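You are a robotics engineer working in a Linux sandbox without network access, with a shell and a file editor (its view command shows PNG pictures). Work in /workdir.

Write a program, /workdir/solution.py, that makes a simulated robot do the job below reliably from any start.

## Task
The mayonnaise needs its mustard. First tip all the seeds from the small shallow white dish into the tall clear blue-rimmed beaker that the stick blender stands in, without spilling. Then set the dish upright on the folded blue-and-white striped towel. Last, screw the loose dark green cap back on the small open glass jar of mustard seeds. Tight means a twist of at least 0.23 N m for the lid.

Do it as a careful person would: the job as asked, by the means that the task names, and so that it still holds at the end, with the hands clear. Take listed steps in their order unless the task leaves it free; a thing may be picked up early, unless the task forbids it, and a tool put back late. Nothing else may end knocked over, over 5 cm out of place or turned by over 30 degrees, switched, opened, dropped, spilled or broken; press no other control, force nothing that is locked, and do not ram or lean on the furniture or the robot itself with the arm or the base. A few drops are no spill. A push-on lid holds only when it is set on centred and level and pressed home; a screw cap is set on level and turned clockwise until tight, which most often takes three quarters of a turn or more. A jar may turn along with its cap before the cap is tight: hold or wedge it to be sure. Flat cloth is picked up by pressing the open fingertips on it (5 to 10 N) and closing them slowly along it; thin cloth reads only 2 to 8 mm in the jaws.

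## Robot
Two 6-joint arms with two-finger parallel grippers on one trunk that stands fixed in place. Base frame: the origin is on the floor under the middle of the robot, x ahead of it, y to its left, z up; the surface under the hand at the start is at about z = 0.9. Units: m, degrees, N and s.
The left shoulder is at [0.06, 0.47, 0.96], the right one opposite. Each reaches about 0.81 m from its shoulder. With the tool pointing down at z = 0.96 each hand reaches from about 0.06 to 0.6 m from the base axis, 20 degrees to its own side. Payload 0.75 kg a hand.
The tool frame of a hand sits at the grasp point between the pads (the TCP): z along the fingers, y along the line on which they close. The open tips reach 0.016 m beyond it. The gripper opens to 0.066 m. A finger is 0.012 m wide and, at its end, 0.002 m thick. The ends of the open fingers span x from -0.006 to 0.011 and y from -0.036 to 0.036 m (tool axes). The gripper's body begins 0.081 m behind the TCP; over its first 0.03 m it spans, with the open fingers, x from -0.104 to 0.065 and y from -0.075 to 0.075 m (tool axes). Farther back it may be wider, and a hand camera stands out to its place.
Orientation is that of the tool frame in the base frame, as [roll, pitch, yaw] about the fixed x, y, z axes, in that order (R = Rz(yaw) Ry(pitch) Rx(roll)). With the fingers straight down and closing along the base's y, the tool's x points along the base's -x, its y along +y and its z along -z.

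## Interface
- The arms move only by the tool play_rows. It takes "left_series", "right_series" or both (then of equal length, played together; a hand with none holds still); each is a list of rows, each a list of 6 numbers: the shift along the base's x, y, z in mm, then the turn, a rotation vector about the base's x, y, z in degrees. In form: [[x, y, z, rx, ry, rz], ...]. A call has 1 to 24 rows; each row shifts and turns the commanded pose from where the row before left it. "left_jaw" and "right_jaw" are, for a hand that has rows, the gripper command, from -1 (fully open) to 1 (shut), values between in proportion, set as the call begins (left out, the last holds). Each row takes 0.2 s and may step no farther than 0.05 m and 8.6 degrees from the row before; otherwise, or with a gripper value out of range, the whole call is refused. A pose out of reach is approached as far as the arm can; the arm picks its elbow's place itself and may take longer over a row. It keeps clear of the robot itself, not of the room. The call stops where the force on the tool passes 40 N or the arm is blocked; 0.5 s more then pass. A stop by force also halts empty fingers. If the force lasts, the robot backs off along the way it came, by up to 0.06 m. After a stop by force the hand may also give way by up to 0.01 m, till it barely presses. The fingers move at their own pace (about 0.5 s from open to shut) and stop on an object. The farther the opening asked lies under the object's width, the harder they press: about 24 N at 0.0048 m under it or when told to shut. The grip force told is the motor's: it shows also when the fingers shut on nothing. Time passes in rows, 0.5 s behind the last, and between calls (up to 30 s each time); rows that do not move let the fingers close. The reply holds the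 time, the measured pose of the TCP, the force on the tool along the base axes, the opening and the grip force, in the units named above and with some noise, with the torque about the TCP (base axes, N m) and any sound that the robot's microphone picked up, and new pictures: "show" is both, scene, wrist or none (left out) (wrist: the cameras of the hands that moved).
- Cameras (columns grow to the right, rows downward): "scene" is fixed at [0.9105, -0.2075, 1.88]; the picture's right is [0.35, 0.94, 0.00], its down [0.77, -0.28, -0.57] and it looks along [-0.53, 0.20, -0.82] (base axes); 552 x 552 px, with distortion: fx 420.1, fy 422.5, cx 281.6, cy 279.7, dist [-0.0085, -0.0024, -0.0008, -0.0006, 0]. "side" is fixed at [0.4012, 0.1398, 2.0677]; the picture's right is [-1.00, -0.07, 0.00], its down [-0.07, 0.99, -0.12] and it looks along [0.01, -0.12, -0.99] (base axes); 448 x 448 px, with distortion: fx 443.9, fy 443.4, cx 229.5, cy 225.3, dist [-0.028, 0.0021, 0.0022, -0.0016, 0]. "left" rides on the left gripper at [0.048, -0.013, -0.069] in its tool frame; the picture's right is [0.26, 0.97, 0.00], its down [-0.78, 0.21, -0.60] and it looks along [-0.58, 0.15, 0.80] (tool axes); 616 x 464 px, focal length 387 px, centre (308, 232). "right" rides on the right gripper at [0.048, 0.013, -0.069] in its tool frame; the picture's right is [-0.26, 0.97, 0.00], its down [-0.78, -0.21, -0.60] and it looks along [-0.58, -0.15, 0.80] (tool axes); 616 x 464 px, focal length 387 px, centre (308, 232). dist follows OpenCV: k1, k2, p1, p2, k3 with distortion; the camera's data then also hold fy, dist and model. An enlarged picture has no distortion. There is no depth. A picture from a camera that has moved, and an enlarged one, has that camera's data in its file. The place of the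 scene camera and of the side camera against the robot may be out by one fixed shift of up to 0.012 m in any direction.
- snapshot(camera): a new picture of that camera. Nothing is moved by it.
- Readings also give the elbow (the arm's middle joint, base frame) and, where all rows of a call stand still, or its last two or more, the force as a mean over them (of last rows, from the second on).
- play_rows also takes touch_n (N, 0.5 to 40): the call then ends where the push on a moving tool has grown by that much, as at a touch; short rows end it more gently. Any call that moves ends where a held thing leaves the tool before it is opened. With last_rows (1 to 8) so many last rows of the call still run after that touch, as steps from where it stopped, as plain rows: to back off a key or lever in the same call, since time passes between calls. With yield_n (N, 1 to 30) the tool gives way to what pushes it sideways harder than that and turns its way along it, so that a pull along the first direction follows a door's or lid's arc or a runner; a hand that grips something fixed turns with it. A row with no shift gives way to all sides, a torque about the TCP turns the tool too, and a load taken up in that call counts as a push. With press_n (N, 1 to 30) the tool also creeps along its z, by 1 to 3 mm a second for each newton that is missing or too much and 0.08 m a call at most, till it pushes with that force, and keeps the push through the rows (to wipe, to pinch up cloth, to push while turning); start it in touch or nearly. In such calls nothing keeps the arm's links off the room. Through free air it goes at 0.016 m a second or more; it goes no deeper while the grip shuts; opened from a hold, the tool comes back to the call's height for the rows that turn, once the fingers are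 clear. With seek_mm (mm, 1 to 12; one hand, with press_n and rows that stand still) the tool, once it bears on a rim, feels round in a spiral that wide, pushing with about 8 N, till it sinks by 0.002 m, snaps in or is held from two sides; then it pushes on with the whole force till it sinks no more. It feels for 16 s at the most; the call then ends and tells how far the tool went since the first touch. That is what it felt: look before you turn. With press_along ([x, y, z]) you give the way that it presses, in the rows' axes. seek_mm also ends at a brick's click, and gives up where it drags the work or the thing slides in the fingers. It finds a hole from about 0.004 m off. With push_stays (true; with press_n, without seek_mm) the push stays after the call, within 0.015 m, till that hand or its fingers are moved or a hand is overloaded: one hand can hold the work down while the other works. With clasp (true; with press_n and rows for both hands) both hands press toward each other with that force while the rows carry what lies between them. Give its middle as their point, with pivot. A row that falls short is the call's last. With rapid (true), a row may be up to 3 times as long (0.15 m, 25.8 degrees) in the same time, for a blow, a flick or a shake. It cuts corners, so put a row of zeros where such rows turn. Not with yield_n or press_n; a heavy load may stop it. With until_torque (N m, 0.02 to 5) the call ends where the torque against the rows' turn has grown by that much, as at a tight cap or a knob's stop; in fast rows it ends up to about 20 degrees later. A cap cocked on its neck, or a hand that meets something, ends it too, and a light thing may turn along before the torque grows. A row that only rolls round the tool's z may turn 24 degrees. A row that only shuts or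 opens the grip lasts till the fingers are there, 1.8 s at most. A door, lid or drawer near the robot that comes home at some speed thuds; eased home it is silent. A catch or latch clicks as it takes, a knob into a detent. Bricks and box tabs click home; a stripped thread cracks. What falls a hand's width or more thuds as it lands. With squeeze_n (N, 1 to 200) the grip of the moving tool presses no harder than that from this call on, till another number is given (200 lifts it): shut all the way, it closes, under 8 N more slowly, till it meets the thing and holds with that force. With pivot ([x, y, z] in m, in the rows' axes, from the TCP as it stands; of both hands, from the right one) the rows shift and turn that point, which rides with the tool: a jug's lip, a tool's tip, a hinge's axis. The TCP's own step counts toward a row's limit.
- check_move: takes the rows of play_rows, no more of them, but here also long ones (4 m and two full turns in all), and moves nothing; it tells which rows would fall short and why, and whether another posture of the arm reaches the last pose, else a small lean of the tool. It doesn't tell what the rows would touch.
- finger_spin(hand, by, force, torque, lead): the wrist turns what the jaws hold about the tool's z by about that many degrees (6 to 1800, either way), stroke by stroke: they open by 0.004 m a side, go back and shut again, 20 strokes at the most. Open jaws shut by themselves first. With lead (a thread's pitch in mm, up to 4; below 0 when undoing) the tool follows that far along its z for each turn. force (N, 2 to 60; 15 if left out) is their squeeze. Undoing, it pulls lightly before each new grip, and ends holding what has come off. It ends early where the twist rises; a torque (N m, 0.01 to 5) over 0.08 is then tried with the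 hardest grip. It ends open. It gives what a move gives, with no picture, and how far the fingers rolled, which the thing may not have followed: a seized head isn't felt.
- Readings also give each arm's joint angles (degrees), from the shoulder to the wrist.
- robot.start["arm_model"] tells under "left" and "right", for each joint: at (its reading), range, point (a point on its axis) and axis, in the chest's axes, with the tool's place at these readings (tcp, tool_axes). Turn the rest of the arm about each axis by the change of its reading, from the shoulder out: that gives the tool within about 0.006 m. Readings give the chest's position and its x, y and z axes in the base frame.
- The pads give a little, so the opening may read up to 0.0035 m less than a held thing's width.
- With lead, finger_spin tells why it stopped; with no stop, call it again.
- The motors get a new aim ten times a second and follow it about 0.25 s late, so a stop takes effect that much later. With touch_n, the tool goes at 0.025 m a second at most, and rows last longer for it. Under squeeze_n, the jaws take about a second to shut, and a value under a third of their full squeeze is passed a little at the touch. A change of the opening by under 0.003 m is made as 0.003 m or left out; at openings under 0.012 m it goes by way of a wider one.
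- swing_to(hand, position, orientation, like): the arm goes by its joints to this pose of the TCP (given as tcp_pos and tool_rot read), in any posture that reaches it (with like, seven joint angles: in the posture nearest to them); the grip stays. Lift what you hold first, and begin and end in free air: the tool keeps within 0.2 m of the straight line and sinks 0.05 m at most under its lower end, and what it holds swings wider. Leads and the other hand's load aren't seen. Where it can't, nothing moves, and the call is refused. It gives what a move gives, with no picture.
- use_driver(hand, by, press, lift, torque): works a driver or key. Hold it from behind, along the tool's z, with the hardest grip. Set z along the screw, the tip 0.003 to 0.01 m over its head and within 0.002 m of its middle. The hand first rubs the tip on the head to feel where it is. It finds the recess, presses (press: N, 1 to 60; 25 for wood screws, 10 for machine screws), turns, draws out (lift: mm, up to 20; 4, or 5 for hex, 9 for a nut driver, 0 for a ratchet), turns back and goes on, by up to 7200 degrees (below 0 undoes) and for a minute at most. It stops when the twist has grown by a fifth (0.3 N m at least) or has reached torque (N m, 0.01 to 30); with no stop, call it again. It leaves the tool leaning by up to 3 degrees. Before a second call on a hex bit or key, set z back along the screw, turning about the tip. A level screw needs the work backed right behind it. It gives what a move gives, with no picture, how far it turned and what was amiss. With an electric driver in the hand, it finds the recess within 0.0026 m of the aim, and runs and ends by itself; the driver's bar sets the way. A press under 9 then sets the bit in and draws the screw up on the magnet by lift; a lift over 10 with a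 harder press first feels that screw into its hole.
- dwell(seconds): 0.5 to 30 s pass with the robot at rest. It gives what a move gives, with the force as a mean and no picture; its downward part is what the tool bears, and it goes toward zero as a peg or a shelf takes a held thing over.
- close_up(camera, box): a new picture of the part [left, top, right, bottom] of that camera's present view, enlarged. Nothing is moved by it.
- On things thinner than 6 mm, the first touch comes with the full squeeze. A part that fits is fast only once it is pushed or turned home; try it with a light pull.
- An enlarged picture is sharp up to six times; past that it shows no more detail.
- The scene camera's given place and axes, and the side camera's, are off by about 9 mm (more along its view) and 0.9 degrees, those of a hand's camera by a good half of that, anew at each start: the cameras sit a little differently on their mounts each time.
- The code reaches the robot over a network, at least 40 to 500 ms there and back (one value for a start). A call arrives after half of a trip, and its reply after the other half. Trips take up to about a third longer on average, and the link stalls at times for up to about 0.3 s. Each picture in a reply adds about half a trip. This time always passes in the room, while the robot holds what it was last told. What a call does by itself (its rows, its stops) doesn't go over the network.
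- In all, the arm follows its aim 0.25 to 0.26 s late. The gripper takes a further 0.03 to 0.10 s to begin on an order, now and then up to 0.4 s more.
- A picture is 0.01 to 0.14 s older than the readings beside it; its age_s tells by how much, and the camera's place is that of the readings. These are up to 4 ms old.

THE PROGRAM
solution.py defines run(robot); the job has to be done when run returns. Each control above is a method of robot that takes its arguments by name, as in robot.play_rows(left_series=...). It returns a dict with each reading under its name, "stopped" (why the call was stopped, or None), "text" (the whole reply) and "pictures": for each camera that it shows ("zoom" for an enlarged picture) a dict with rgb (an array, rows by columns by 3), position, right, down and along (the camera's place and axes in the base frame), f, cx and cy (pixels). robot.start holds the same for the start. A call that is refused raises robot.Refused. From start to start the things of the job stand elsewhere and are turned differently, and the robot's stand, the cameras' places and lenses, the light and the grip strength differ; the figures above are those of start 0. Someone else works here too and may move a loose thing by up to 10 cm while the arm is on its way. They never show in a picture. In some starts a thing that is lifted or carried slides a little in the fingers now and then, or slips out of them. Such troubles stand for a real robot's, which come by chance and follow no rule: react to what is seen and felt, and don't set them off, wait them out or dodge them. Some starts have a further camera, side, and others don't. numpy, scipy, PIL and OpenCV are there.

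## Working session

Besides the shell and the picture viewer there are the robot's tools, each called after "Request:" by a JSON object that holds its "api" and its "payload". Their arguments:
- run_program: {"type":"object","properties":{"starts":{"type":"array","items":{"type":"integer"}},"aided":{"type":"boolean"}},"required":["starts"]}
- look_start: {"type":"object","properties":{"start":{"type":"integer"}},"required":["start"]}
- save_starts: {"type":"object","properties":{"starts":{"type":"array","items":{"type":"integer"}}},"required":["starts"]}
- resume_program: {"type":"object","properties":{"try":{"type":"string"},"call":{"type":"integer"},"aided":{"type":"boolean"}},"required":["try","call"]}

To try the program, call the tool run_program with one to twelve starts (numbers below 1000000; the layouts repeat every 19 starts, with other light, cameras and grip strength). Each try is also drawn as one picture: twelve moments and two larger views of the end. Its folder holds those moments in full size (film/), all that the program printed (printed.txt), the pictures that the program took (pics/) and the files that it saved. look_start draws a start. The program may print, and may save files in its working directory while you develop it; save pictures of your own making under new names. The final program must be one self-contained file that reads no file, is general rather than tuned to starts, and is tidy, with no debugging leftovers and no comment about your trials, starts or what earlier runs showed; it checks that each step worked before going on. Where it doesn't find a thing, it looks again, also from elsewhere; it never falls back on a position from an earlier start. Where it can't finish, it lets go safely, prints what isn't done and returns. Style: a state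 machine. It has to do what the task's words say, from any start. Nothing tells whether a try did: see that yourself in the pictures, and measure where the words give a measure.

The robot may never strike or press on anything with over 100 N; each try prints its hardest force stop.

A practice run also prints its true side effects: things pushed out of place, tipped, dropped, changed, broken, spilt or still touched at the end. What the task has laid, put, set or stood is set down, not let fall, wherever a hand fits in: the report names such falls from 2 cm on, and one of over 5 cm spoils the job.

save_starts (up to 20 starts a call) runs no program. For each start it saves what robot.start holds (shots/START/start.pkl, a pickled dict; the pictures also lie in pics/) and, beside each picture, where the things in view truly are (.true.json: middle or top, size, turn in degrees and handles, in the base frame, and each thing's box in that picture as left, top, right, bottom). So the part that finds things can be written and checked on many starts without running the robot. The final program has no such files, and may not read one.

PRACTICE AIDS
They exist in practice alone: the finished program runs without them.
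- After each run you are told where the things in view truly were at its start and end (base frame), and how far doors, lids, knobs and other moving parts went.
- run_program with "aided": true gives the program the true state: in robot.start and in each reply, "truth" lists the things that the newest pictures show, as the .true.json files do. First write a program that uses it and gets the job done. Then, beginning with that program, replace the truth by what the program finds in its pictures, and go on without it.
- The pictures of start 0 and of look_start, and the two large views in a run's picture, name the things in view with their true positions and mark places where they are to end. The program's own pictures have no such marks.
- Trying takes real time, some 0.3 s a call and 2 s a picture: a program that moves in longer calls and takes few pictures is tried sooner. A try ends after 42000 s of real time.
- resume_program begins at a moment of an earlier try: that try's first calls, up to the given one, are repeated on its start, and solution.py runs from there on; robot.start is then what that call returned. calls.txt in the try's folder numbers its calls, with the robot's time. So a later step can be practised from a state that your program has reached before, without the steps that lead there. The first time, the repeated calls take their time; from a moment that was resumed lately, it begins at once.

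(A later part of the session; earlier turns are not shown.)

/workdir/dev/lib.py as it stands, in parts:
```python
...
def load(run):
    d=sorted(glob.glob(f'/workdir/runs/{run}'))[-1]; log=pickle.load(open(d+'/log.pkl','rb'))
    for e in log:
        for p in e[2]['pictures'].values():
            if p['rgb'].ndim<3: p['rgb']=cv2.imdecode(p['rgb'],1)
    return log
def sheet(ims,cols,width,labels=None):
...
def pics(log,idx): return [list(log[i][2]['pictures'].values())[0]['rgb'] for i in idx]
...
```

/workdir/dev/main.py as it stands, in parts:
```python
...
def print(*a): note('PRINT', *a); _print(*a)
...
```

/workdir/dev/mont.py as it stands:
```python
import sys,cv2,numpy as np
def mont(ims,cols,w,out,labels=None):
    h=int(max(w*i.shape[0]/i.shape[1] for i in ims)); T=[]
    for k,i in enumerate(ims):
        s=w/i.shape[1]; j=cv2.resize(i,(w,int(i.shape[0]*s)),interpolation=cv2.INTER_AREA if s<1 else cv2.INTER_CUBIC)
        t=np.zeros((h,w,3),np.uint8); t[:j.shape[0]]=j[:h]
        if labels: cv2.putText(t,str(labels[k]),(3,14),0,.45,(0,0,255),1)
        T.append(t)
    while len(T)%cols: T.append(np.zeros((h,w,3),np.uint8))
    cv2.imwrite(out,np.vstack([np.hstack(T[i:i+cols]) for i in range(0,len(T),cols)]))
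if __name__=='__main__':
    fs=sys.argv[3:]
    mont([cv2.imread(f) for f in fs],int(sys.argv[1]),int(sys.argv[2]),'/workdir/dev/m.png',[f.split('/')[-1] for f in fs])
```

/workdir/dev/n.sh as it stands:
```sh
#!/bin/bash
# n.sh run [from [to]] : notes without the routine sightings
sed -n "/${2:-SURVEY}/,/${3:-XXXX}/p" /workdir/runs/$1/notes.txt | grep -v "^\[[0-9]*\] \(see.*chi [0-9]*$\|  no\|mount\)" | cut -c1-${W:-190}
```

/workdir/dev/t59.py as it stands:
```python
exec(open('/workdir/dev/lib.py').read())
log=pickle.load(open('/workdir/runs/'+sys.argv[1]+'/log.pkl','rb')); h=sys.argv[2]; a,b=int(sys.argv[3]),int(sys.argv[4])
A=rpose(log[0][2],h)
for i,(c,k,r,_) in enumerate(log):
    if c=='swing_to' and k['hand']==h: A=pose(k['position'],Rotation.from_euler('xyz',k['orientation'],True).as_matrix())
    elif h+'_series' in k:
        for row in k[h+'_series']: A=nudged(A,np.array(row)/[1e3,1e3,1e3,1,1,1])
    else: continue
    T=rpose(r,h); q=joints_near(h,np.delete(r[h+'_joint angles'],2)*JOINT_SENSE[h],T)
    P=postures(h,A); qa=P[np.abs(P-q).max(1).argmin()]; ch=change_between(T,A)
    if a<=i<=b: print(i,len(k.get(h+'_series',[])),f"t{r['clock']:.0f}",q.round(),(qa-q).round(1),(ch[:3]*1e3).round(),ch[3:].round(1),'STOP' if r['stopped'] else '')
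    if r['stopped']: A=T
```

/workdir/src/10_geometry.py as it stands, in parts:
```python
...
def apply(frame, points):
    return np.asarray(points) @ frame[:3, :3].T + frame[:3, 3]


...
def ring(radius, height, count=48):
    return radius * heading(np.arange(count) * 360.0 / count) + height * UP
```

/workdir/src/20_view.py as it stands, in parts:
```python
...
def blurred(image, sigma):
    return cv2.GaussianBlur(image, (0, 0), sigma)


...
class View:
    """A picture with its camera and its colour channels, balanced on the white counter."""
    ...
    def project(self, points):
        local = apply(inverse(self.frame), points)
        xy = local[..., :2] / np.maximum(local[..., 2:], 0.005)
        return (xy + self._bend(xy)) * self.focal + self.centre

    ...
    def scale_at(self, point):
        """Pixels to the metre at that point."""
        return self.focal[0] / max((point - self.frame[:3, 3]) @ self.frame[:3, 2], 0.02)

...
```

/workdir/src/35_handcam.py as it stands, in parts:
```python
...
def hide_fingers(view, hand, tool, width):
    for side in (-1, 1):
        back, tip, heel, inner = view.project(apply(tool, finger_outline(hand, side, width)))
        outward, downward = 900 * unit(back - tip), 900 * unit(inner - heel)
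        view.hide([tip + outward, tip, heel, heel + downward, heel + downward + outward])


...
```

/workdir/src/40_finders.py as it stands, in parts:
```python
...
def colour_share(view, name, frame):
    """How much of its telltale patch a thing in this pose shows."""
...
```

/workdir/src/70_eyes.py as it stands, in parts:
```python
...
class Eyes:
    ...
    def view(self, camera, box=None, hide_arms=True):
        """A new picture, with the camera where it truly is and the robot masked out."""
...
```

```bash
cd /workdir && python - <<'E' 2>&1 | tail -50
import pickle,numpy as np
log=pickle.load(open('runs/017_start0/log.pkl','rb'))
c,k,r,_=log[89]
print(log[88][2]['clock'],r['clock'])
print([l for l in r['text'].split('\n') if not l.startswith(('right_','chest'))]); print(np.array(k['left_series']).round(1)[[0,1,2,3,8,14,15,16,17,18,19]])
E
for r in 017_start3 017_start4 017_start9; do for h in left right; do python dev/t59.py $r $h 0 999 2>&1 | python -c "
import sys,re
import numpy as np
last=None
for l in sys.stdin:
    v=np.array(re.findall(r'\[([^\]]*)\]',l)[1].split(),float)
    if last is not None and max(abs(v-last[0])[[2,4]])>1.7 and 'STOP' not in last[1]: print('$r $h',last[1].strip(),'\n     ->',l.strip())
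    last=v,l
"; done; done | cut -c1-170 | head -50
```

```text
113.6 118.4
['clock: 118.4', 'left_tcp_pos: [0.2952, 0.4736, 1.1711]', 'left_tool_rot: [179.0, -1.4, -178.0]', 'left_contact_force: [11.2, -0.6, 8.2]', 'left_mean force: [10.53, -1.28, 8.2]', 'left_moment: [-0.07, -0.44, -0.01]', 'left_width: 0.0189', 'left_grip_force: 0.1', 'left_joint angles: [-0.1, -18.7, 0.0, 87.8, -1.0, 112.4, 1.4]', 'left_elbow: [0.0199, 0.47, 1.2631]', "left joints allow a turn about the tool's z of: [170.0, -170.0]"]
[[  2.6  11.8   2.1   0.7  -0.9  -1.1]
 [  7.4  24.7  13.7   0.9  -3.1  -2.6]
 [  6.   25.3  13.3   1.1  -3.   -2.6]
 [  4.4  25.9  12.9   1.2  -2.8  -2.6]
 [ -4.   26.8  10.9   2.   -1.8  -2.3]
 [-15.2  23.3   8.5   2.4  -0.3  -1.7]
 [-17.1  22.1   8.    2.4   0.   -1.6]
 [-19.   20.7   7.6   2.3   0.3  -1.5]
 [-20.7  19.1   7.    2.2   0.6  -1.3]
 [ -8.7   7.1   2.6   0.9   0.3  -0.5]
 [  0.    0.    0.    0.    0.    0. ]]
017_start3 left 61 23 t88 [ -31.    8.   79.    8.   55. -154.] [-0.  -2.6  0.8 -0.3 -1.6  0.5] [-5.  1. 21.] [-1.7 -2.9 -0.7] 
     -> 67 20 t94 [-55.  30.  68. -31.  63. -83.] [ 0.1  0.3 -1.  -1.4  0.2  0.8] [-0. -5.  5.] [-1.4  0.4 -0.5] STOP
017_start3 left 73 9 t105 [-69.  26.  69.   5.  58. -92.] [-0.4 -1.9  0.9  1.2 -0.6 -1.6] [-2.  2. 14.] [-1.4 -1.   0.8] 
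     -> 75 24 t111 [-71.  33.  60.  24.  67.  37.] [-0.4 -1.2  4.   2.1 -4.5 -3.1] [-0. -2. -6.] [-2.1 -1.6  0.1]
017_start3 left 134 6 t202 [ -2. -21.  90.   5. 112.   1.] [-1.  -1.9  4.   1.4 -3.3 -1.4] [ -2.   1. -12.] [ 1.4 -1.4  0.6] 
     -> 135 18 t206 [-53.  22.  66.   3.  95. -20.] [-0.7 -0.5  2.2  1.3 -2.7 -1.2] [ 0. -1. -7.] [-0.  -1.8  0.4]
017_start3 left 139 4 t211 [-53.  21.  66.   3.  95. -20.] [-0.4 -3.   3.3  1.3 -2.8 -1.4] [-2.  4.  7.] [-1.3 -2.7  0.9] 
     -> 141 11 t214 [-53.  21.  66.   3.  94.  40.] [-0.1 -3.7  4.9  0.7 -4.9 -0.9] [-1.  4.  4.] [-2.6 -2.8  0.6]
017_start3 left 234 11 t334 [-53.  21.  66.   3.  95.  39.] [-0.4  0.2  0.3  1.1 -0.8 -0.1] [ 2. -1. -3.] [ 0.4 -1.  -0.3] 
     -> 236 11 t337 [-53.  22.  65.   3.  97.  99.] [-0.4 -0.7  1.9  1.  -2.9 -0.2] [ 2. -2. -4.] [-0.7 -1.8 -0.4]
017_start3 left 250 6 t358 [ -9.   3. 108.   4.  71. 104.] [-0.5 -1.9  1.2  1.1 -2.7 -1. ] [ 4. -0.  6.] [ 0.4 -3.7 -0.1] 
     -> 252 21 t363 [-54.  19.  69.   5.  91. -22.] [-0.2  0.9 -0.6  0.2  0.3 -0.2] [ 0. -3. -4.] [ 0.5  0.2 -0. ]
017_start3 left 329 18 t460 [-11. -16. 113.   1.  74. -34.] [ 0.2 -0.5  1.3 -0.4 -1.5  0.2] [-1.  0. -4.] [-0.5 -0.6  0.1] 
     -> 331 7 t462 [ -9.   2. 108.   4.  71. -36.] [ 0.4  1.6 -0.7 -0.2 -0.5  0.3] [ 5.  1. -7.] [-0.2  0.5  0.2]
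017_start3 left 377 6 t537 [-54.  21.  72.   3.  89. -33.] [ 0.1  0.  -0.  -0.2 -0.   0.2] [ 0. -0.  0.] [-0.2  0.2 -0.1] 
     -> 378 14 t541 [ -54.   21.   70.    4.   91. -112.] [ 0.6 -0.3  1.1 -1.3 -1.8  0.7] [ 1. -2. -4.] [-1.5  0.6 -0.2]
017_start3 left 417 6 t604 [-54.  22.  66.   3.  94. -51.] [ 0.3 -0.1 -0.2 -0.6  0.1  0.7] [ 0. -0.  2.] [-0.5  0.4 -0.5] 
     -> 418 18 t608 [  0. -20.  89.   3. 112.   3.] [-0.2 -1.2  1.7  0.6 -0.1  0. ] [-7.  1. -4.] [ 0.5  0.4 -0.1]
017_start4 left 29 8 t24 [-46.  15.  85. -18.  56. -59.] [ 0.2  0.8 -2.  -0.9  0.4  0.9] [ 5. -6.  7.] [-1.2 -0.4 -0.5] 
     -> 31 16 t29 [ -44.   22.   84.  -30.   48. -107.] [ 0.4  0.1 -0.1 -1.4 -0.5  1.1] [ 3. -1.  2.] [-1.1 -0.   0.1]
017_start4 left 71 7 t89 [-45.  23.  83. -40.  69. -70.] [ 0.4 -1.9 -0.9 -0.8  0.3  0.5] [ 2. -1. 23.] [-2.6 -1.5 -0.1] 
     -> 72 22 t94 [ -0. -20.  90.  -2. 111.  -3.] [ 0.9 -1.   0.8 -0.1  0.   0.7] [-5.  3.  0.] [-0.1 -0.2  0.1]
017_start4 left 145 10 t210 [-29.   6.  93.  -2.  74.  94.] [-0.   0.1  0.3  0.8 -0.6 -0.7] [ 2.  2. -2.] [ 0.5 -0.5  0.6] 
     -> 147 6 t212 [-36.  20.  84.  -1.  78.  90.] [-0.6  0.7 -1.8  0.9  0.6 -0.8] [ 4. -5.  4.] [ 0.4 -1.  -0. ]
017_start4 left 302 6 t416 [-45.  27.  57.  -1.  97.   1.] [ 0.1  0.4 -0.1 -0.4  0.2  1. ] [-0. -0. -2.] [ 0.   0.6 -0.9] 
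     -> 303 17 t420 [  1. -19.  88.  -0. 112.  -3.] [ 0.3 -1.5  2.9 -0.4 -0.9  0.7] [-7. -0. -8.] [-0.4  0.4 -0.6]
017_start9 left 44 7 t62 [-30.  22.  89. -43.  61. -69.] [ 0.4 -2.2 -0.8 -0.9  0.4  0.9] [ 3. -1. 26.] [-2.3 -2.6 -0.3] 
     -> 48 24 t70 [ -27.    7.   78.  -19.   62. -127.] [ 0.5 -2.6  1.1 -0.7 -1.5  0.7] [-3.  5. 18.] [-1.7 -2.7  0.4]
017_start9 left 57 13 t89 [   3.   38.   65. -114.   86. -156.] [ 0.1 -0.4  0.6 -1.  -0.   0.2] [-0.  3.  4.] [-1.  -0.   0.5] 
     -> 58 23 t95 [ -27.    8.   78.   -4.   58. -154.] [ 0.1 -2.8  1.3 -0.3 -2.   0.6] [-5.  3. 20.] [-1.5 -3.1 -0.2]
```

```bash
cd /workdir && cat > dev/grip.py <<'E'
import pickle,sys,numpy as np
log=pickle.load(open('/workdir/runs/'+sys.argv[1]+'/log.pkl','rb')); h=sys.argv[2]
for i in range(int(sys.argv[3]),int(sys.argv[4])+1):
    c,k,r,_=log[i]
    if h+'_series' in k or k.get('hand')==h: print(i,f"t{r['clock']}",len(k.get(h+'_series',[])),{a:round(b,2) for a,b in k.items() if a in(h+'_jaw','squeeze_n')},'w',r[h+'_width'],'F',r[h+'_grip_force'],'z',r[h+'_tcp_pos'][2],r['stopped'] or '')
E
python dev/grip.py 017_start3 left 36 95 | cut -c1-150; python dev/grip.py 017_start0 left 34 72 | cut -c1-150;  dev/n.sh 017_start3 PINCH_DISH CHECK_DISH | cut -c1-150
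```

```text
36 t43.5 6 {} w 0.066 F 0.1 z 0.9698 
38 t45.6 6 {'left_jaw': 0.27} w 0.0242 F 0.1 z 0.9695 
39 t47.4 6 {} w 0.0242 F 0.2 z 0.9471 
40 t49.0 5 {} w 0.0242 F 0.1 z 0.9442 
42 t51.5 7 {} w 0.0242 F 0.1 z 0.921 
43 t53.3 6 {'squeeze_n': 2, 'left_jaw': 1.0} w 0.0072 F 17.4 z 0.921 
44 t55.1 6 {'squeeze_n': 200, 'left_jaw': 1.0} w 0.0072 F 18.1 z 0.9207 
46 t57.3 7 {} w 0.0036 F 5.6 z 0.9401 
50 t63.8 24 {} w 0.0029 F 3.8 z 1.115 
51 t65.8 7 {} w 0.0029 F 3.7 z 1.1163 
56 t70.8 17 {} w 0.0029 F 3.5 z 1.1386 
57 t72.4 5 {} w 0.0029 F 2.9 z 1.1458 
58 t74.0 5 {} w 0.0029 F 3.1 z 1.1398 
59 t79.7 24 {} w 0.0019 F 33.1 z 1.1484 
60 t82.9 13 {} w 0.0019 F 32.3 z 1.1403 
61 t88.2 23 {} w 0.0017 F 32.5 z 1.1069 
67 t94.3 20 {} w 0.0 F 25.9 z 0.9849 stopped in row 19 (left hand): the held thing left the tool; the commanded pose is now the measured one
68 t95.7 4 {} w 0.0 F 25.6 z 0.9849 
69 t97.5 6 {'squeeze_n': 200, 'left_jaw': 0.39} w 0.0199 F 0.1 z 0.9847 
72 t102.5 6 {'left_jaw': -1.0} w 0.0655 F 0.0 z 0.984 
73 t105.0 9 {} w 0.0655 F 0.0 z 0.9964 
75 t110.8 24 {} w 0.0655 F 0.0 z 0.999 
76 t112.2 4 {} w 0.0655 F 0.1 z 0.9992 
77 t114.0 6 {'squeeze_n': 200, 'left_jaw': -1.0} w 0.0655 F 0.1 z 0.9995 
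80 t120.3 12 {} w 0.0655 F 0.1 z 1.0098 
82 t122.9 8 {} w 0.0655 F 0.0 z 1.0046 
83 t124.7 6 {} w 0.0655 F 0.1 z 0.9935 
85 t126.9 6 {'left_jaw': 0.27} w 0.0245 F 0.1 z 0.9938 
86 t128.7 6 {} w 0.0245 F 0.1 z 0.9746 
87 t130.3 5 {} w 0.0245 F 0.0 z 0.9697 
89 t132.7 7 {} w 0.0245 F 0.0 z 0.9477 
90 t134.5 6 {'squeeze_n': 2, 'left_jaw': 1.0} w 0.0079 F 4.1 z 0.9455 
91 t136.3 6 {'squeeze_n': 200, 'left_jaw': 1.0} w 0.0079 F 3.3 z 0.9458 
92 t138.2 6 {'left_jaw': 0.7} w 0.0098 F 0.1 z 0.9458 
93 t140.0 6 {'left_jaw': 1.0} w 0.0072 F 33.0 z 0.9456 
95 t142.5 8 {} w 0.0072 F 33.2 z 0.973 
34 t32.5 6 {} w 0.0243 F 0.0 z 0.9496 
36 t34.8 7 {} w 0.0243 F 0.0 z 0.9251 
37 t36.6 6 {'squeeze_n': 2, 'left_jaw': 1.0} w 0.0076 F 2.0 z 0.9247 
38 t38.3 6 {'squeeze_n': 200, 'left_jaw': 1.0} w 0.003 F 18.4 z 0.9257 
40 t40.5 7 {} w 0.003 F 18.1 z 0.9488 
44 t43.9 22 {} w 0.0 F 19.2 z 1.0554 stopped in row 7 (left hand): the held thing left the tool; the commanded pose is now the measured one
45 t45.2 4 {} w 0.0 F 18.5 z 1.0552 
46 t47.4 6 {'squeeze_n': 200, 'left_jaw': 0.39} w 0.02 F 0.1 z 1.055 
49 t53.2 6 {'left_jaw': -1.0} w 0.0659 F 0.0 z 1.0545 
50 t56.0 11 {} w 0.0659 F 0.1 z 1.0077 
52 t60.4 12 {} w 0.0659 F 0.2 z 0.9762 
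54 t62.5 6 {'left_jaw': 0.27} w 0.0243 F 0.1 z 0.9758 
55 t64.3 6 {} w 0.0243 F 0.0 z 0.949 
57 t66.5 7 {} w 0.0243 F 0.0 z 0.9247 
58 t68.3 6 {'squeeze_n': 2, 'left_jaw': 1.0} w 0.0084 F 3.5 z 0.9246 
59 t70.1 6 {'squeeze_n': 200, 'left_jaw': 1.0} w 0.0084 F 3.0 z 0.9244 
60 t71.9 6 {'left_jaw': 0.68} w 0.0105 F 0.1 z 0.9244 
61 t73.6 6 {'left_jaw': 1.0} w 0.0067 F 24.0 z 0.9244 
63 t75.8 7 {} w 0.0067 F 24.1 z 0.9475 
67 t81.2 20 {} w 0.0067 F 24.5 z 1.1097 
72 t86.0 18 {} w 0.0038 F 23.9 z 1.1326 
[31] ===== PINCH_DISH t 26.600
[45] held dish m0.95 s0.29 w7.2 F18 depth 12.1 [0.481 0.089 0.915] tilt 2 | [0.479, 0.094, 0.917] yaw -8 tilt 3
[45] ===== CARRY_DISH t 55.100
[47] held dish m0.77 s0.53 w3.6 F6 depth 6.3 [0.479 0.088 0.925] tilt 5 | [0.476, 0.093, 0.927] yaw -10 tilt 4
[52] held dish m0.68 s0.53 w2.9 F4 depth 5.3 [0.557 0.238 1.101] tilt 0 | [0.553, 0.244, 1.101] yaw 52 tilt 1
[55] ===== POUR t 65.800
[62] held dish m0.59 s0.42 w1.7 F32 depth 6.7 [0.554 0.238 1.094] tilt 2 | [0.553, 0.243, 1.083] yaw 54 tilt 3
[63] seeds left 0.029
[63] ===== SET_DISH t 88.200
[64] held dish m0.60 s0.42 w1.7 F32 depth 6.8 [0.554 0.238 1.094] tilt 2 | [0.553, 0.242, 1.083] yaw 54 tilt 3
[67] STOPPED play_rows stopped in row 19 (left hand): the held thing left the tool; the commanded pose is now the measured one
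[67] PRINT SET_DISH: the left arm didn't get there: stopped in row 19 (left hand): the held thing left the tool; the commanded pose is now the measure
[67] ===== RECOVER t 94.300
[71] ===== PINCH_DISH t 100.700
[75] PRINT PINCH_DISH: the left arm didn't get there: it fell short
[75] ===== RECOVER t 110.800
[79] ===== PINCH_DISH t 117.200
[94] held dish m1.00 s0.61 w7.2 F33 depth 13.5 [ 0.348 -0.104  0.93 ] tilt 1 | [0.347, -0.1, 0.932] yaw -33 tilt 1
[94] ===== SET_DISH t 140.000
[96] held dish m0.92 s0.63 w7.2 F33 depth 13.3 [ 0.347 -0.104  0.957] tilt 1 | [0.345, -0.1, 0.959] yaw -33 tilt 0
[99] held dish m0.99 s0.61 w7.2 F33 depth 14.0 [ 0.34  -0.091  0.972] tilt 1 | [0.338, -0.087, 0.974] yaw -31 tilt 1
[106] ===== CHECK_DISH t 154.700
```

```bash
cd /workdir && cat > dev/slides.py <<'E'
import pickle,sys,glob,os,numpy as np
for d in sorted(glob.glob('/workdir/runs/'+(sys.argv[1] if len(sys.argv)>1 else '*'))):
    if not os.path.exists(d+'/notes.txt'): continue
    log=pickle.load(open(d+'/log.pkl','rb'))
    for h in('left','right'):
        s='';shut=False;w=None
        for i,e in enumerate(log):
            c,k,r=e[:3]
            if h+'_series' not in k: continue
            W,F,z=r[h+'_width']*1e3,r[h+'_grip_force'],r[h+'_tcp_pos'][2]
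            if h+'_jaw' in k:
                if s and moved: print(os.path.basename(d),h[0],s,f'| end {r["clock"]-t0:.0f}s')
                shut=k[h+'_jaw']>.99 and W<15; s=f'[{i}] w{W:.1f} F{F:.0f}' if shut else ''; w=W; t0=tl=r['clock']; z0=z; moved=False
            elif shut:
                moved=True
                if abs(W-w)>.5: s+=f'  ({tl-t0:.0f}-{r["clock"]-t0:.0f}s dz{(z-z0)*100:.0f}) w{W:.1f} F{F:.0f}'+(' OUT' if r['stopped'] and 'left the tool' in r['stopped'] else ''); w=W
                tl=r['clock']
        if s and moved: print(os.path.basename(d),h[0],s)
E
python dev/slides.py 2>&1 | tail -60
```

```text
007_start2 l [24] w3.7 F28  (68-71s dz16) w3.1 F29 | end 125s
008_start0 l [22] w4.1 F10 | end 12s
008_start0 l [51] w3.8 F24 | end 10s
008_start0 l [71] w8.4 F24 | end 13s
008_start1 l [28] w6.8 F24  (11-13s dz0) w3.6 F33 | end 17s
008_start1 l [56] w3.4 F32 | end 13s
008_start1 l [84] w6.5 F33 | end 13s
008_start2 l [23] w4.4 F29  (0-2s dz2) w3.4 F29 | end 10s
008_start2 l [51] w3.4 F29 | end 12s
008_start2 l [84] w3.7 F28 | end 17s
008_start3 l [24] w3.6 F33 | end 16s
008_start3 l [59] w3.4 F33  (0-2s dz1) w1.9 F33  (13-14s dz0) w2.6 F33 | end 16s
009_start8 l [41] w7.4 F23  (3-6s dz10) w0.0 F18 OUT
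010_start3 l [40] w7.4 F33  (21-25s dz22) w6.5 F33  (33-40s dz18) w3.6 F33 | end 55s
010_start8 l [40] w7.7 F23  (7-11s dz20) w3.4 F23  (20-24s dz22) w2.6 F23  (46-53s dz14) w1.9 F23  (62-66s dz6) w2.6 F23  (68-70s dz5) w3.5 F23  (70-72s dz4) w4.8 F23 | end 74s
011_start1 l [40] w7.5 F33  (34-39s dz5) w2.3 F33 | end 52s
011_start1 r [103] w2.1 F33 | end 21s
011_start10 l [40] w5.0 F21  (0-2s dz2) w3.9 F17  (13-15s dz22) w3.1 F28  (15-20s dz23) w2.2 F28 | end 45s
011_start7 l [41] w7.7 F33 | end 43s
011_start7 l [107] w2.6 F33
012_start12 l [45] w3.2 F25  (3-9s dz18) w2.6 F23  (29-35s dz5) w1.9 F21 | end 45s
012_start12 r [80] w2.9 F33 | end 17s
012_start9 l [42] w7.5 F30 | end 54s
016_start0 l [41] w6.7 F24  (8-10s dz18) w2.7 F17 | end 27s
016_start0 l [81] w7.0 F24  (2-8s dz16) w3.8 F24 | end 43s
016_start0 r [123] w3.0 F24  (10-12s dz2) w2.4 F24 | end 16s
016_start3 l [42] w7.9 F32  (29-35s dz6) w2.6 F15 | end 45s
016_start4 l [43] w3.0 F27 | end 16s
016_start4 l [71] w4.2 F30  (0-2s dz3) w3.6 F28 | end 44s
016_start4 r [112] w2.5 F33 | end 14s
016_start9 l [44] w7.3 F30 | end 54s
017_start0 l [38] w3.0 F18  (2-6s dz13) w0.0 F19 OUT | end 9s
017_start0 l [61] w6.7 F24  (8-12s dz21) w3.8 F24 | end 38s
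017_start0 r [105] w7.3 F24 | end 13s
017_start3 l [44] w7.2 F18  (0-2s dz2) w3.6 F6  (2-9s dz19) w2.9 F4  (19-25s dz23) w1.9 F33  (33-39s dz6) w0.0 F26 OUT | end 42s
017_start3 l [93] w7.2 F33 | end 13s
017_start4 l [44] w3.1 F33 | end 39s
017_start4 r [87] w2.9 F33 | end 14s
017_start9 l [42] w7.5 F30 | end 57s
```

```bash
cd /workdir && for r in 010_start8 011_start1 011_start10 012_start12 016_start0 016_start3 016_start4 017_start0 017_start4 017_start9; do echo -n "$r: "; grep "held dish" runs/$r/notes.txt | sed -E 's/^(\[[0-9]+\]) .*held dish m([0-9.]+) s[0-9.]+ (w[0-9.]+) (F[0-9]+ )?(depth ([0-9.-]+))?.*tilt ([0-9]+) \|.*tilt ([0-9A-Za-z]+).*/\1\3 d\6 t\7\/\8;/' | tr '\n' ' '; echo; done
```

```text
010_start8: [41]w7.7 d10.5 t4/2; [43]w7.7 d10.2 t4/1; [45]w7.7 d7.6 t3/2; [47]w3.4 d4.3 t2/5; [49]w3.4 d-1.3 t3/5; [51]w3.2 d0.0 t17/23; [53]w2.6 d3.3 t44/46; [55]w2.6 d-19.1 t45/70; [57]w2.1 d-17.9 t57/93; [59]w2.1 d-18.2 t78/117; [62]w2.1 d-22.3 t42/10; [68]w1.9 d-20.0 t2/46; 
011_start1: [41]w7.5 d11.2 t2/0; [43]w7.5 d11.0 t0/1; [46]w7.5 d10.8 t2/2; [54]w7.0 d11.4 t2/2; [59]w2.1 d9.7 t1/1; [104]w2.1 d9.4 t3/1; [106]w2.1 d8.9 t1/1; [111]w2.1 d10.2 t2/2; 
011_start10: [41]w5.0 d12.0 t1/10; [43]w3.9 d10.7 t3/1; [46]w3.9 d9.8 t2/0; [54]w2.2 d8.1 t3/3; [59]w2.2 d10.1 t3/2; 
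012_start12: [46]w3.2 d6.8 t1/2; [48]w3.2 d7.1 t0/1; [51]w2.6 d5.9 t2/1; [58]w2.2 d5.9 t2/2; [62]w1.9 d1.5 t1/2; [81]w2.9 d11.3 t1/4; [83]w2.6 d11.5 t2/1; [87]w2.6 d10.2 t1/2; 
016_start0: [42]w6.7 d11.6 t1/2; [44]w6.7 d11.6 t1/2; [49]w2.7 d7.3 t3/2; [55]w2.7 d7.3 t3/2; [62]w2.7 d8.8 t1/3; [82]w7.0 d14.0 t1/8; [84]w7.0 d14.0 t0/7; [89]w3.8 d11.5 t3/1; [99]w3.8 d11.3 t4/2; [101]w3.8 d11.4 t4/2; [105]w3.8 d11.0 t1/5; [124]w3.0 d10.6 t2/4; [126]w3.0 d9.9 t1/2; [130]w3.0 d9.5 t0/2; 
016_start3: [43]w7.9 d14.8 t2/2; [45]w7.9 d13.0 t1/1; [50]w7.9 d12.0 t2/1; [58]w7.9 d11.6 t3/2; [60]w7.9 d11.6 t3/2; [64]w2.6 d9.7 t3/2; 
016_start4: [44]w3.0 d7.6 t2/2; [46]w3.0 d7.5 t1/1; [52]w3.0 d6.5 t1/0; [72]w4.2 d11.4 t0/8; [74]w3.6 d11.4 t1/2; [79]w3.6 d9.3 t2/2; [87]w3.6 d9.8 t2/2; [89]w3.6 d9.6 t2/2; [93]w3.6 d10.0 t0/2; [113]w2.5 d12.2 t2/3; [115]w2.4 d11.4 t1/3; [120]w2.4 d11.0 t1/2; 
017_start0: [39]w3.0 d11.4 t2/5; [41]w3.0 d10.6 t0/3; [62]w6.7 d11.3 t0/7; [64]w6.7 d11.4 t0/7; [68]w6.7 d11.5 t1/7; [76]w3.8 d10.6 t3/0; [78]w3.8 d10.7 t3/0; [82]w3.8 d11.3 t1/3; [106]w7.3 d14.6 t1/3; [108]w7.3 d14.5 t0/2; [112]w7.3 d14.8 t1/3; 
017_start4: [45]w3.1 d8.9 t2/3; [47]w3.0 d8.7 t0/1; [51]w3.0 d9.3 t1/2; [60]w3.0 d9.2 t1/1; [62]w3.0 d9.5 t2/1; [65]w2.9 d8.5 t1/3; [88]w2.9 d10.8 t1/2; [90]w2.9 d10.3 t1/1; [95]w2.9 d10.1 t2/0; 
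017_start9: [43]w7.5 d13.6 t0/3; [45]w7.5 d14.1 t1/2; [50]w7.5 d13.5 t1/3; [59]w7.3 d13.8 t1/3; [61]w7.3 d13.2 t2/3; [66]w7.3 d14.2 t1/4; 
```

```bash
cd /workdir && python - <<'E' 2>&1 | tail
exec(open('/workdir/dev/lib.py').read())
ims=[];lab=[]
for run,idx in (('017_start4',[45,47]),('017_start9',[43]),('017_start0',[39,41,62])):
    log=load(run)
    for i in idx: ims.append(pics(log,[i])[0]); lab.append(f'{run} {i}')
sheet(ims,3,500,lab)
E
```

```text
(no output)
```

View /workdir/dev/m.png

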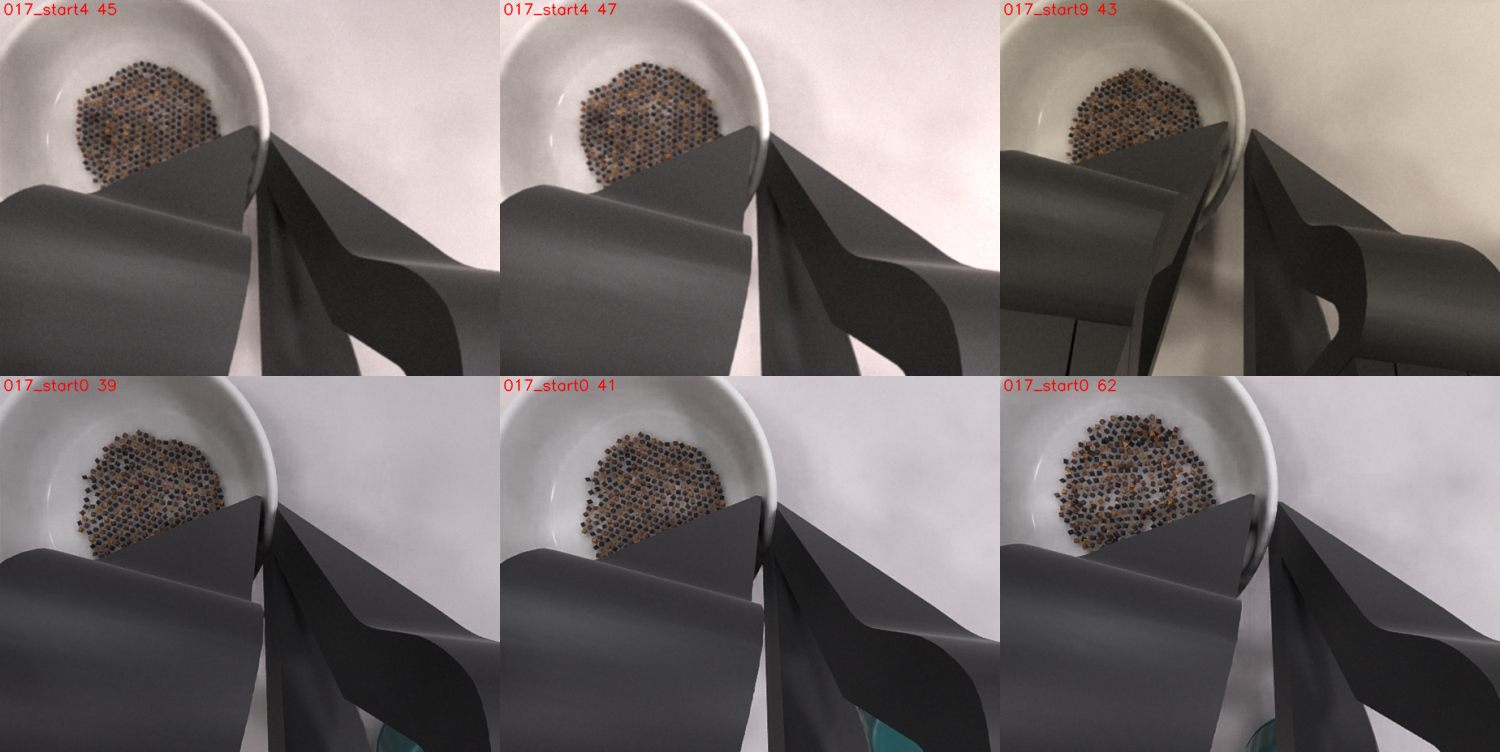

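```bash
cd /workdir && cat > dev/t60.py <<'E'
exec(open('/workdir/dev/lib.py').read())
import os
def seed_area(view, frame):
    inside = np.zeros_like(view.free)
    pix = view.project(apply(frame, np.vstack([ring(0.022,0.006), ring(0.034, 0.018)])))
    cv2.fillConvexPoly(inside, cv2.convexHull(pix.astype(np.int32)), 1.0)
    scale = view.scale_at(frame[:3, 3])
    grey = blurred(view.grey, 1.0)
    smooth = cv2.morphologyEx(grey, cv2.MORPH_CLOSE, np.ones((int(0.006 * scale),) * 2))
    m = (grey < 0.75 * smooth) * inside * view.free
    return m.sum() / scale ** 2, m, inside
ims=[];lab=[]
for d in sorted(glob.glob('/workdir/runs/'+sys.argv[1])):
    run=os.path.basename(d); log=load(run)
    for i,e in enumerate(log):
        if 'seeds' in e[3]:
            s=e[3]['seeds']; p=e[2]['pictures']['left']; v=View(p,'left'); v.frame=s['cam']; hide_fingers(v,'left',s['tool'],s['width'])
            a,m,ins=seed_area(v,np.eye(4)); im=p['rgb'].copy(); im[m>0]=(255,0,0); im[cv2.Canny((ins*v.free*255).astype(np.uint8),50,100)>0]=(0,255,0)
            ims.append(im[:300,:420]); lab.append(f'{run} {i} {a*1e6:.0f} c{colour_share(v,"dish",np.eye(4)):.2f}')
sheet(ims,4,380,lab)
E
python dev/t60.py '01[67]*' 2>&1 | tail; cat dev/t29.py dev/t52.py
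```

```text
exec(open('/workdir/dev/lib.py').read())
import time,warnings
warnings.simplefilter('error',RuntimeWarning)
REST=np.array([0,-19.2,90.8,0,108.8,0])
def mkworld(s,rng=None):
    w=World(); T=truth(s)
    if rng is not None:
        n=rng.choice(['dish','dish','jar','cap','towel'])
        while 1:
            p=T[n]+rng.uniform(.04,.1)*heading(rng.uniform(0,360))
            if p[0]>.26+FOOTPRINT[n][0] and all(norm(p-v)>FOOTPRINT[n][0]+FOOTPRINT[k][0]+.02 for k,v in T.items() if k!=n): break
        T[n]=p
    for k,v in T.items(): w.frames[k]=pose(v)
    w.lean_votes[np.abs(w.leans-20)<3]=1; w.free_depth=max(v[0] for k,v in T.items() if k!='beaker')+.09
    return w
oth=arm_balls('right',REST,hand_balls('right',.066))
def plan(w):
    opts=[]
    for k,(G,dis) in enumerate(RIM_GRIPS):
        held=Room(w,'left',hand_balls('left',.005,Load('dish',inverse(G))),oth[-1:],('dish',))
        pours=ways_to_pour(w,held,inverse(G)); picks=ways_to_pinch(Room(w,'left',hand_balls('left',.024),oth[-1:],('dish',)),w.place('dish'),G,REST)
        opts+=[(dis+a+b,k,a,b,q,p,held) for a,q in picks for b,p in pours]
    opts.sort(key=lambda o:o[0])
    for n,(c,k,a,b,q,p,held) in enumerate(opts):
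        if level_carry(held,inverse(RIM_GRIPS[k][0]),q,p[0]) is not None:
            t=w.place('towel')+.017*UP; room=Room(w,'left',held.body,oth[-1:],('dish','towel'))
            qq,pl=way_to_set_down(room,[t+d*unit((SHOULDER['left']-t)*[1,1,0]) for d in np.arange(0,.15,.01)],inverse(RIM_GRIPS[k][0]),p[0])
            return f'n{n} grip {k} pick {a:.1f} pour {b:.1f} {q[2:].round()} {p[0][2:].round()} {p[-1][2:].round()} towel off {norm(pl-t) if pl is not None else 9:.2f}'
if __name__=='__main__':
  for s in range(19):
    t=time.time(); print(s,plan(mkworld(s)),round(time.time()-t,1))
  rng=np.random.default_rng(0); 
  for s in range(60):
    w=mkworld(s,rng)
    if plan(w) is None: print('FAIL',s,{k:w.place(k)[:2] for k in THINGS})
exec(open('/workdir/dev/lib.py').read())
for run in ('016_start4','016_start9'):
  j=job_at(run,'CARRY_DISH' if '9' in run else 'RECOVER'); a=j.left
  for name,fr in [('actual',a.load.frame)]+[((g,s),inverse(rim_grip(*g))@pose(-s*UP)) for g in ((-1,35),(-1,44),(1,44)) for s in (0,.004,.008)]:
    room=j.room(a,['dish'],.005,Load('dish',fr)); W=ways_to_pour(j.world,room,fr)
    print(name,len(W),[(float(round(c,1)),t[0].round().tolist(),t[-1].round().tolist(),t[:,2].min().round().item(),t[:,2].argmin().item(),room.clearance(t).min().round(3).item(),room.clearance(t).argmin().item()) for c,t in W[:1]])
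```

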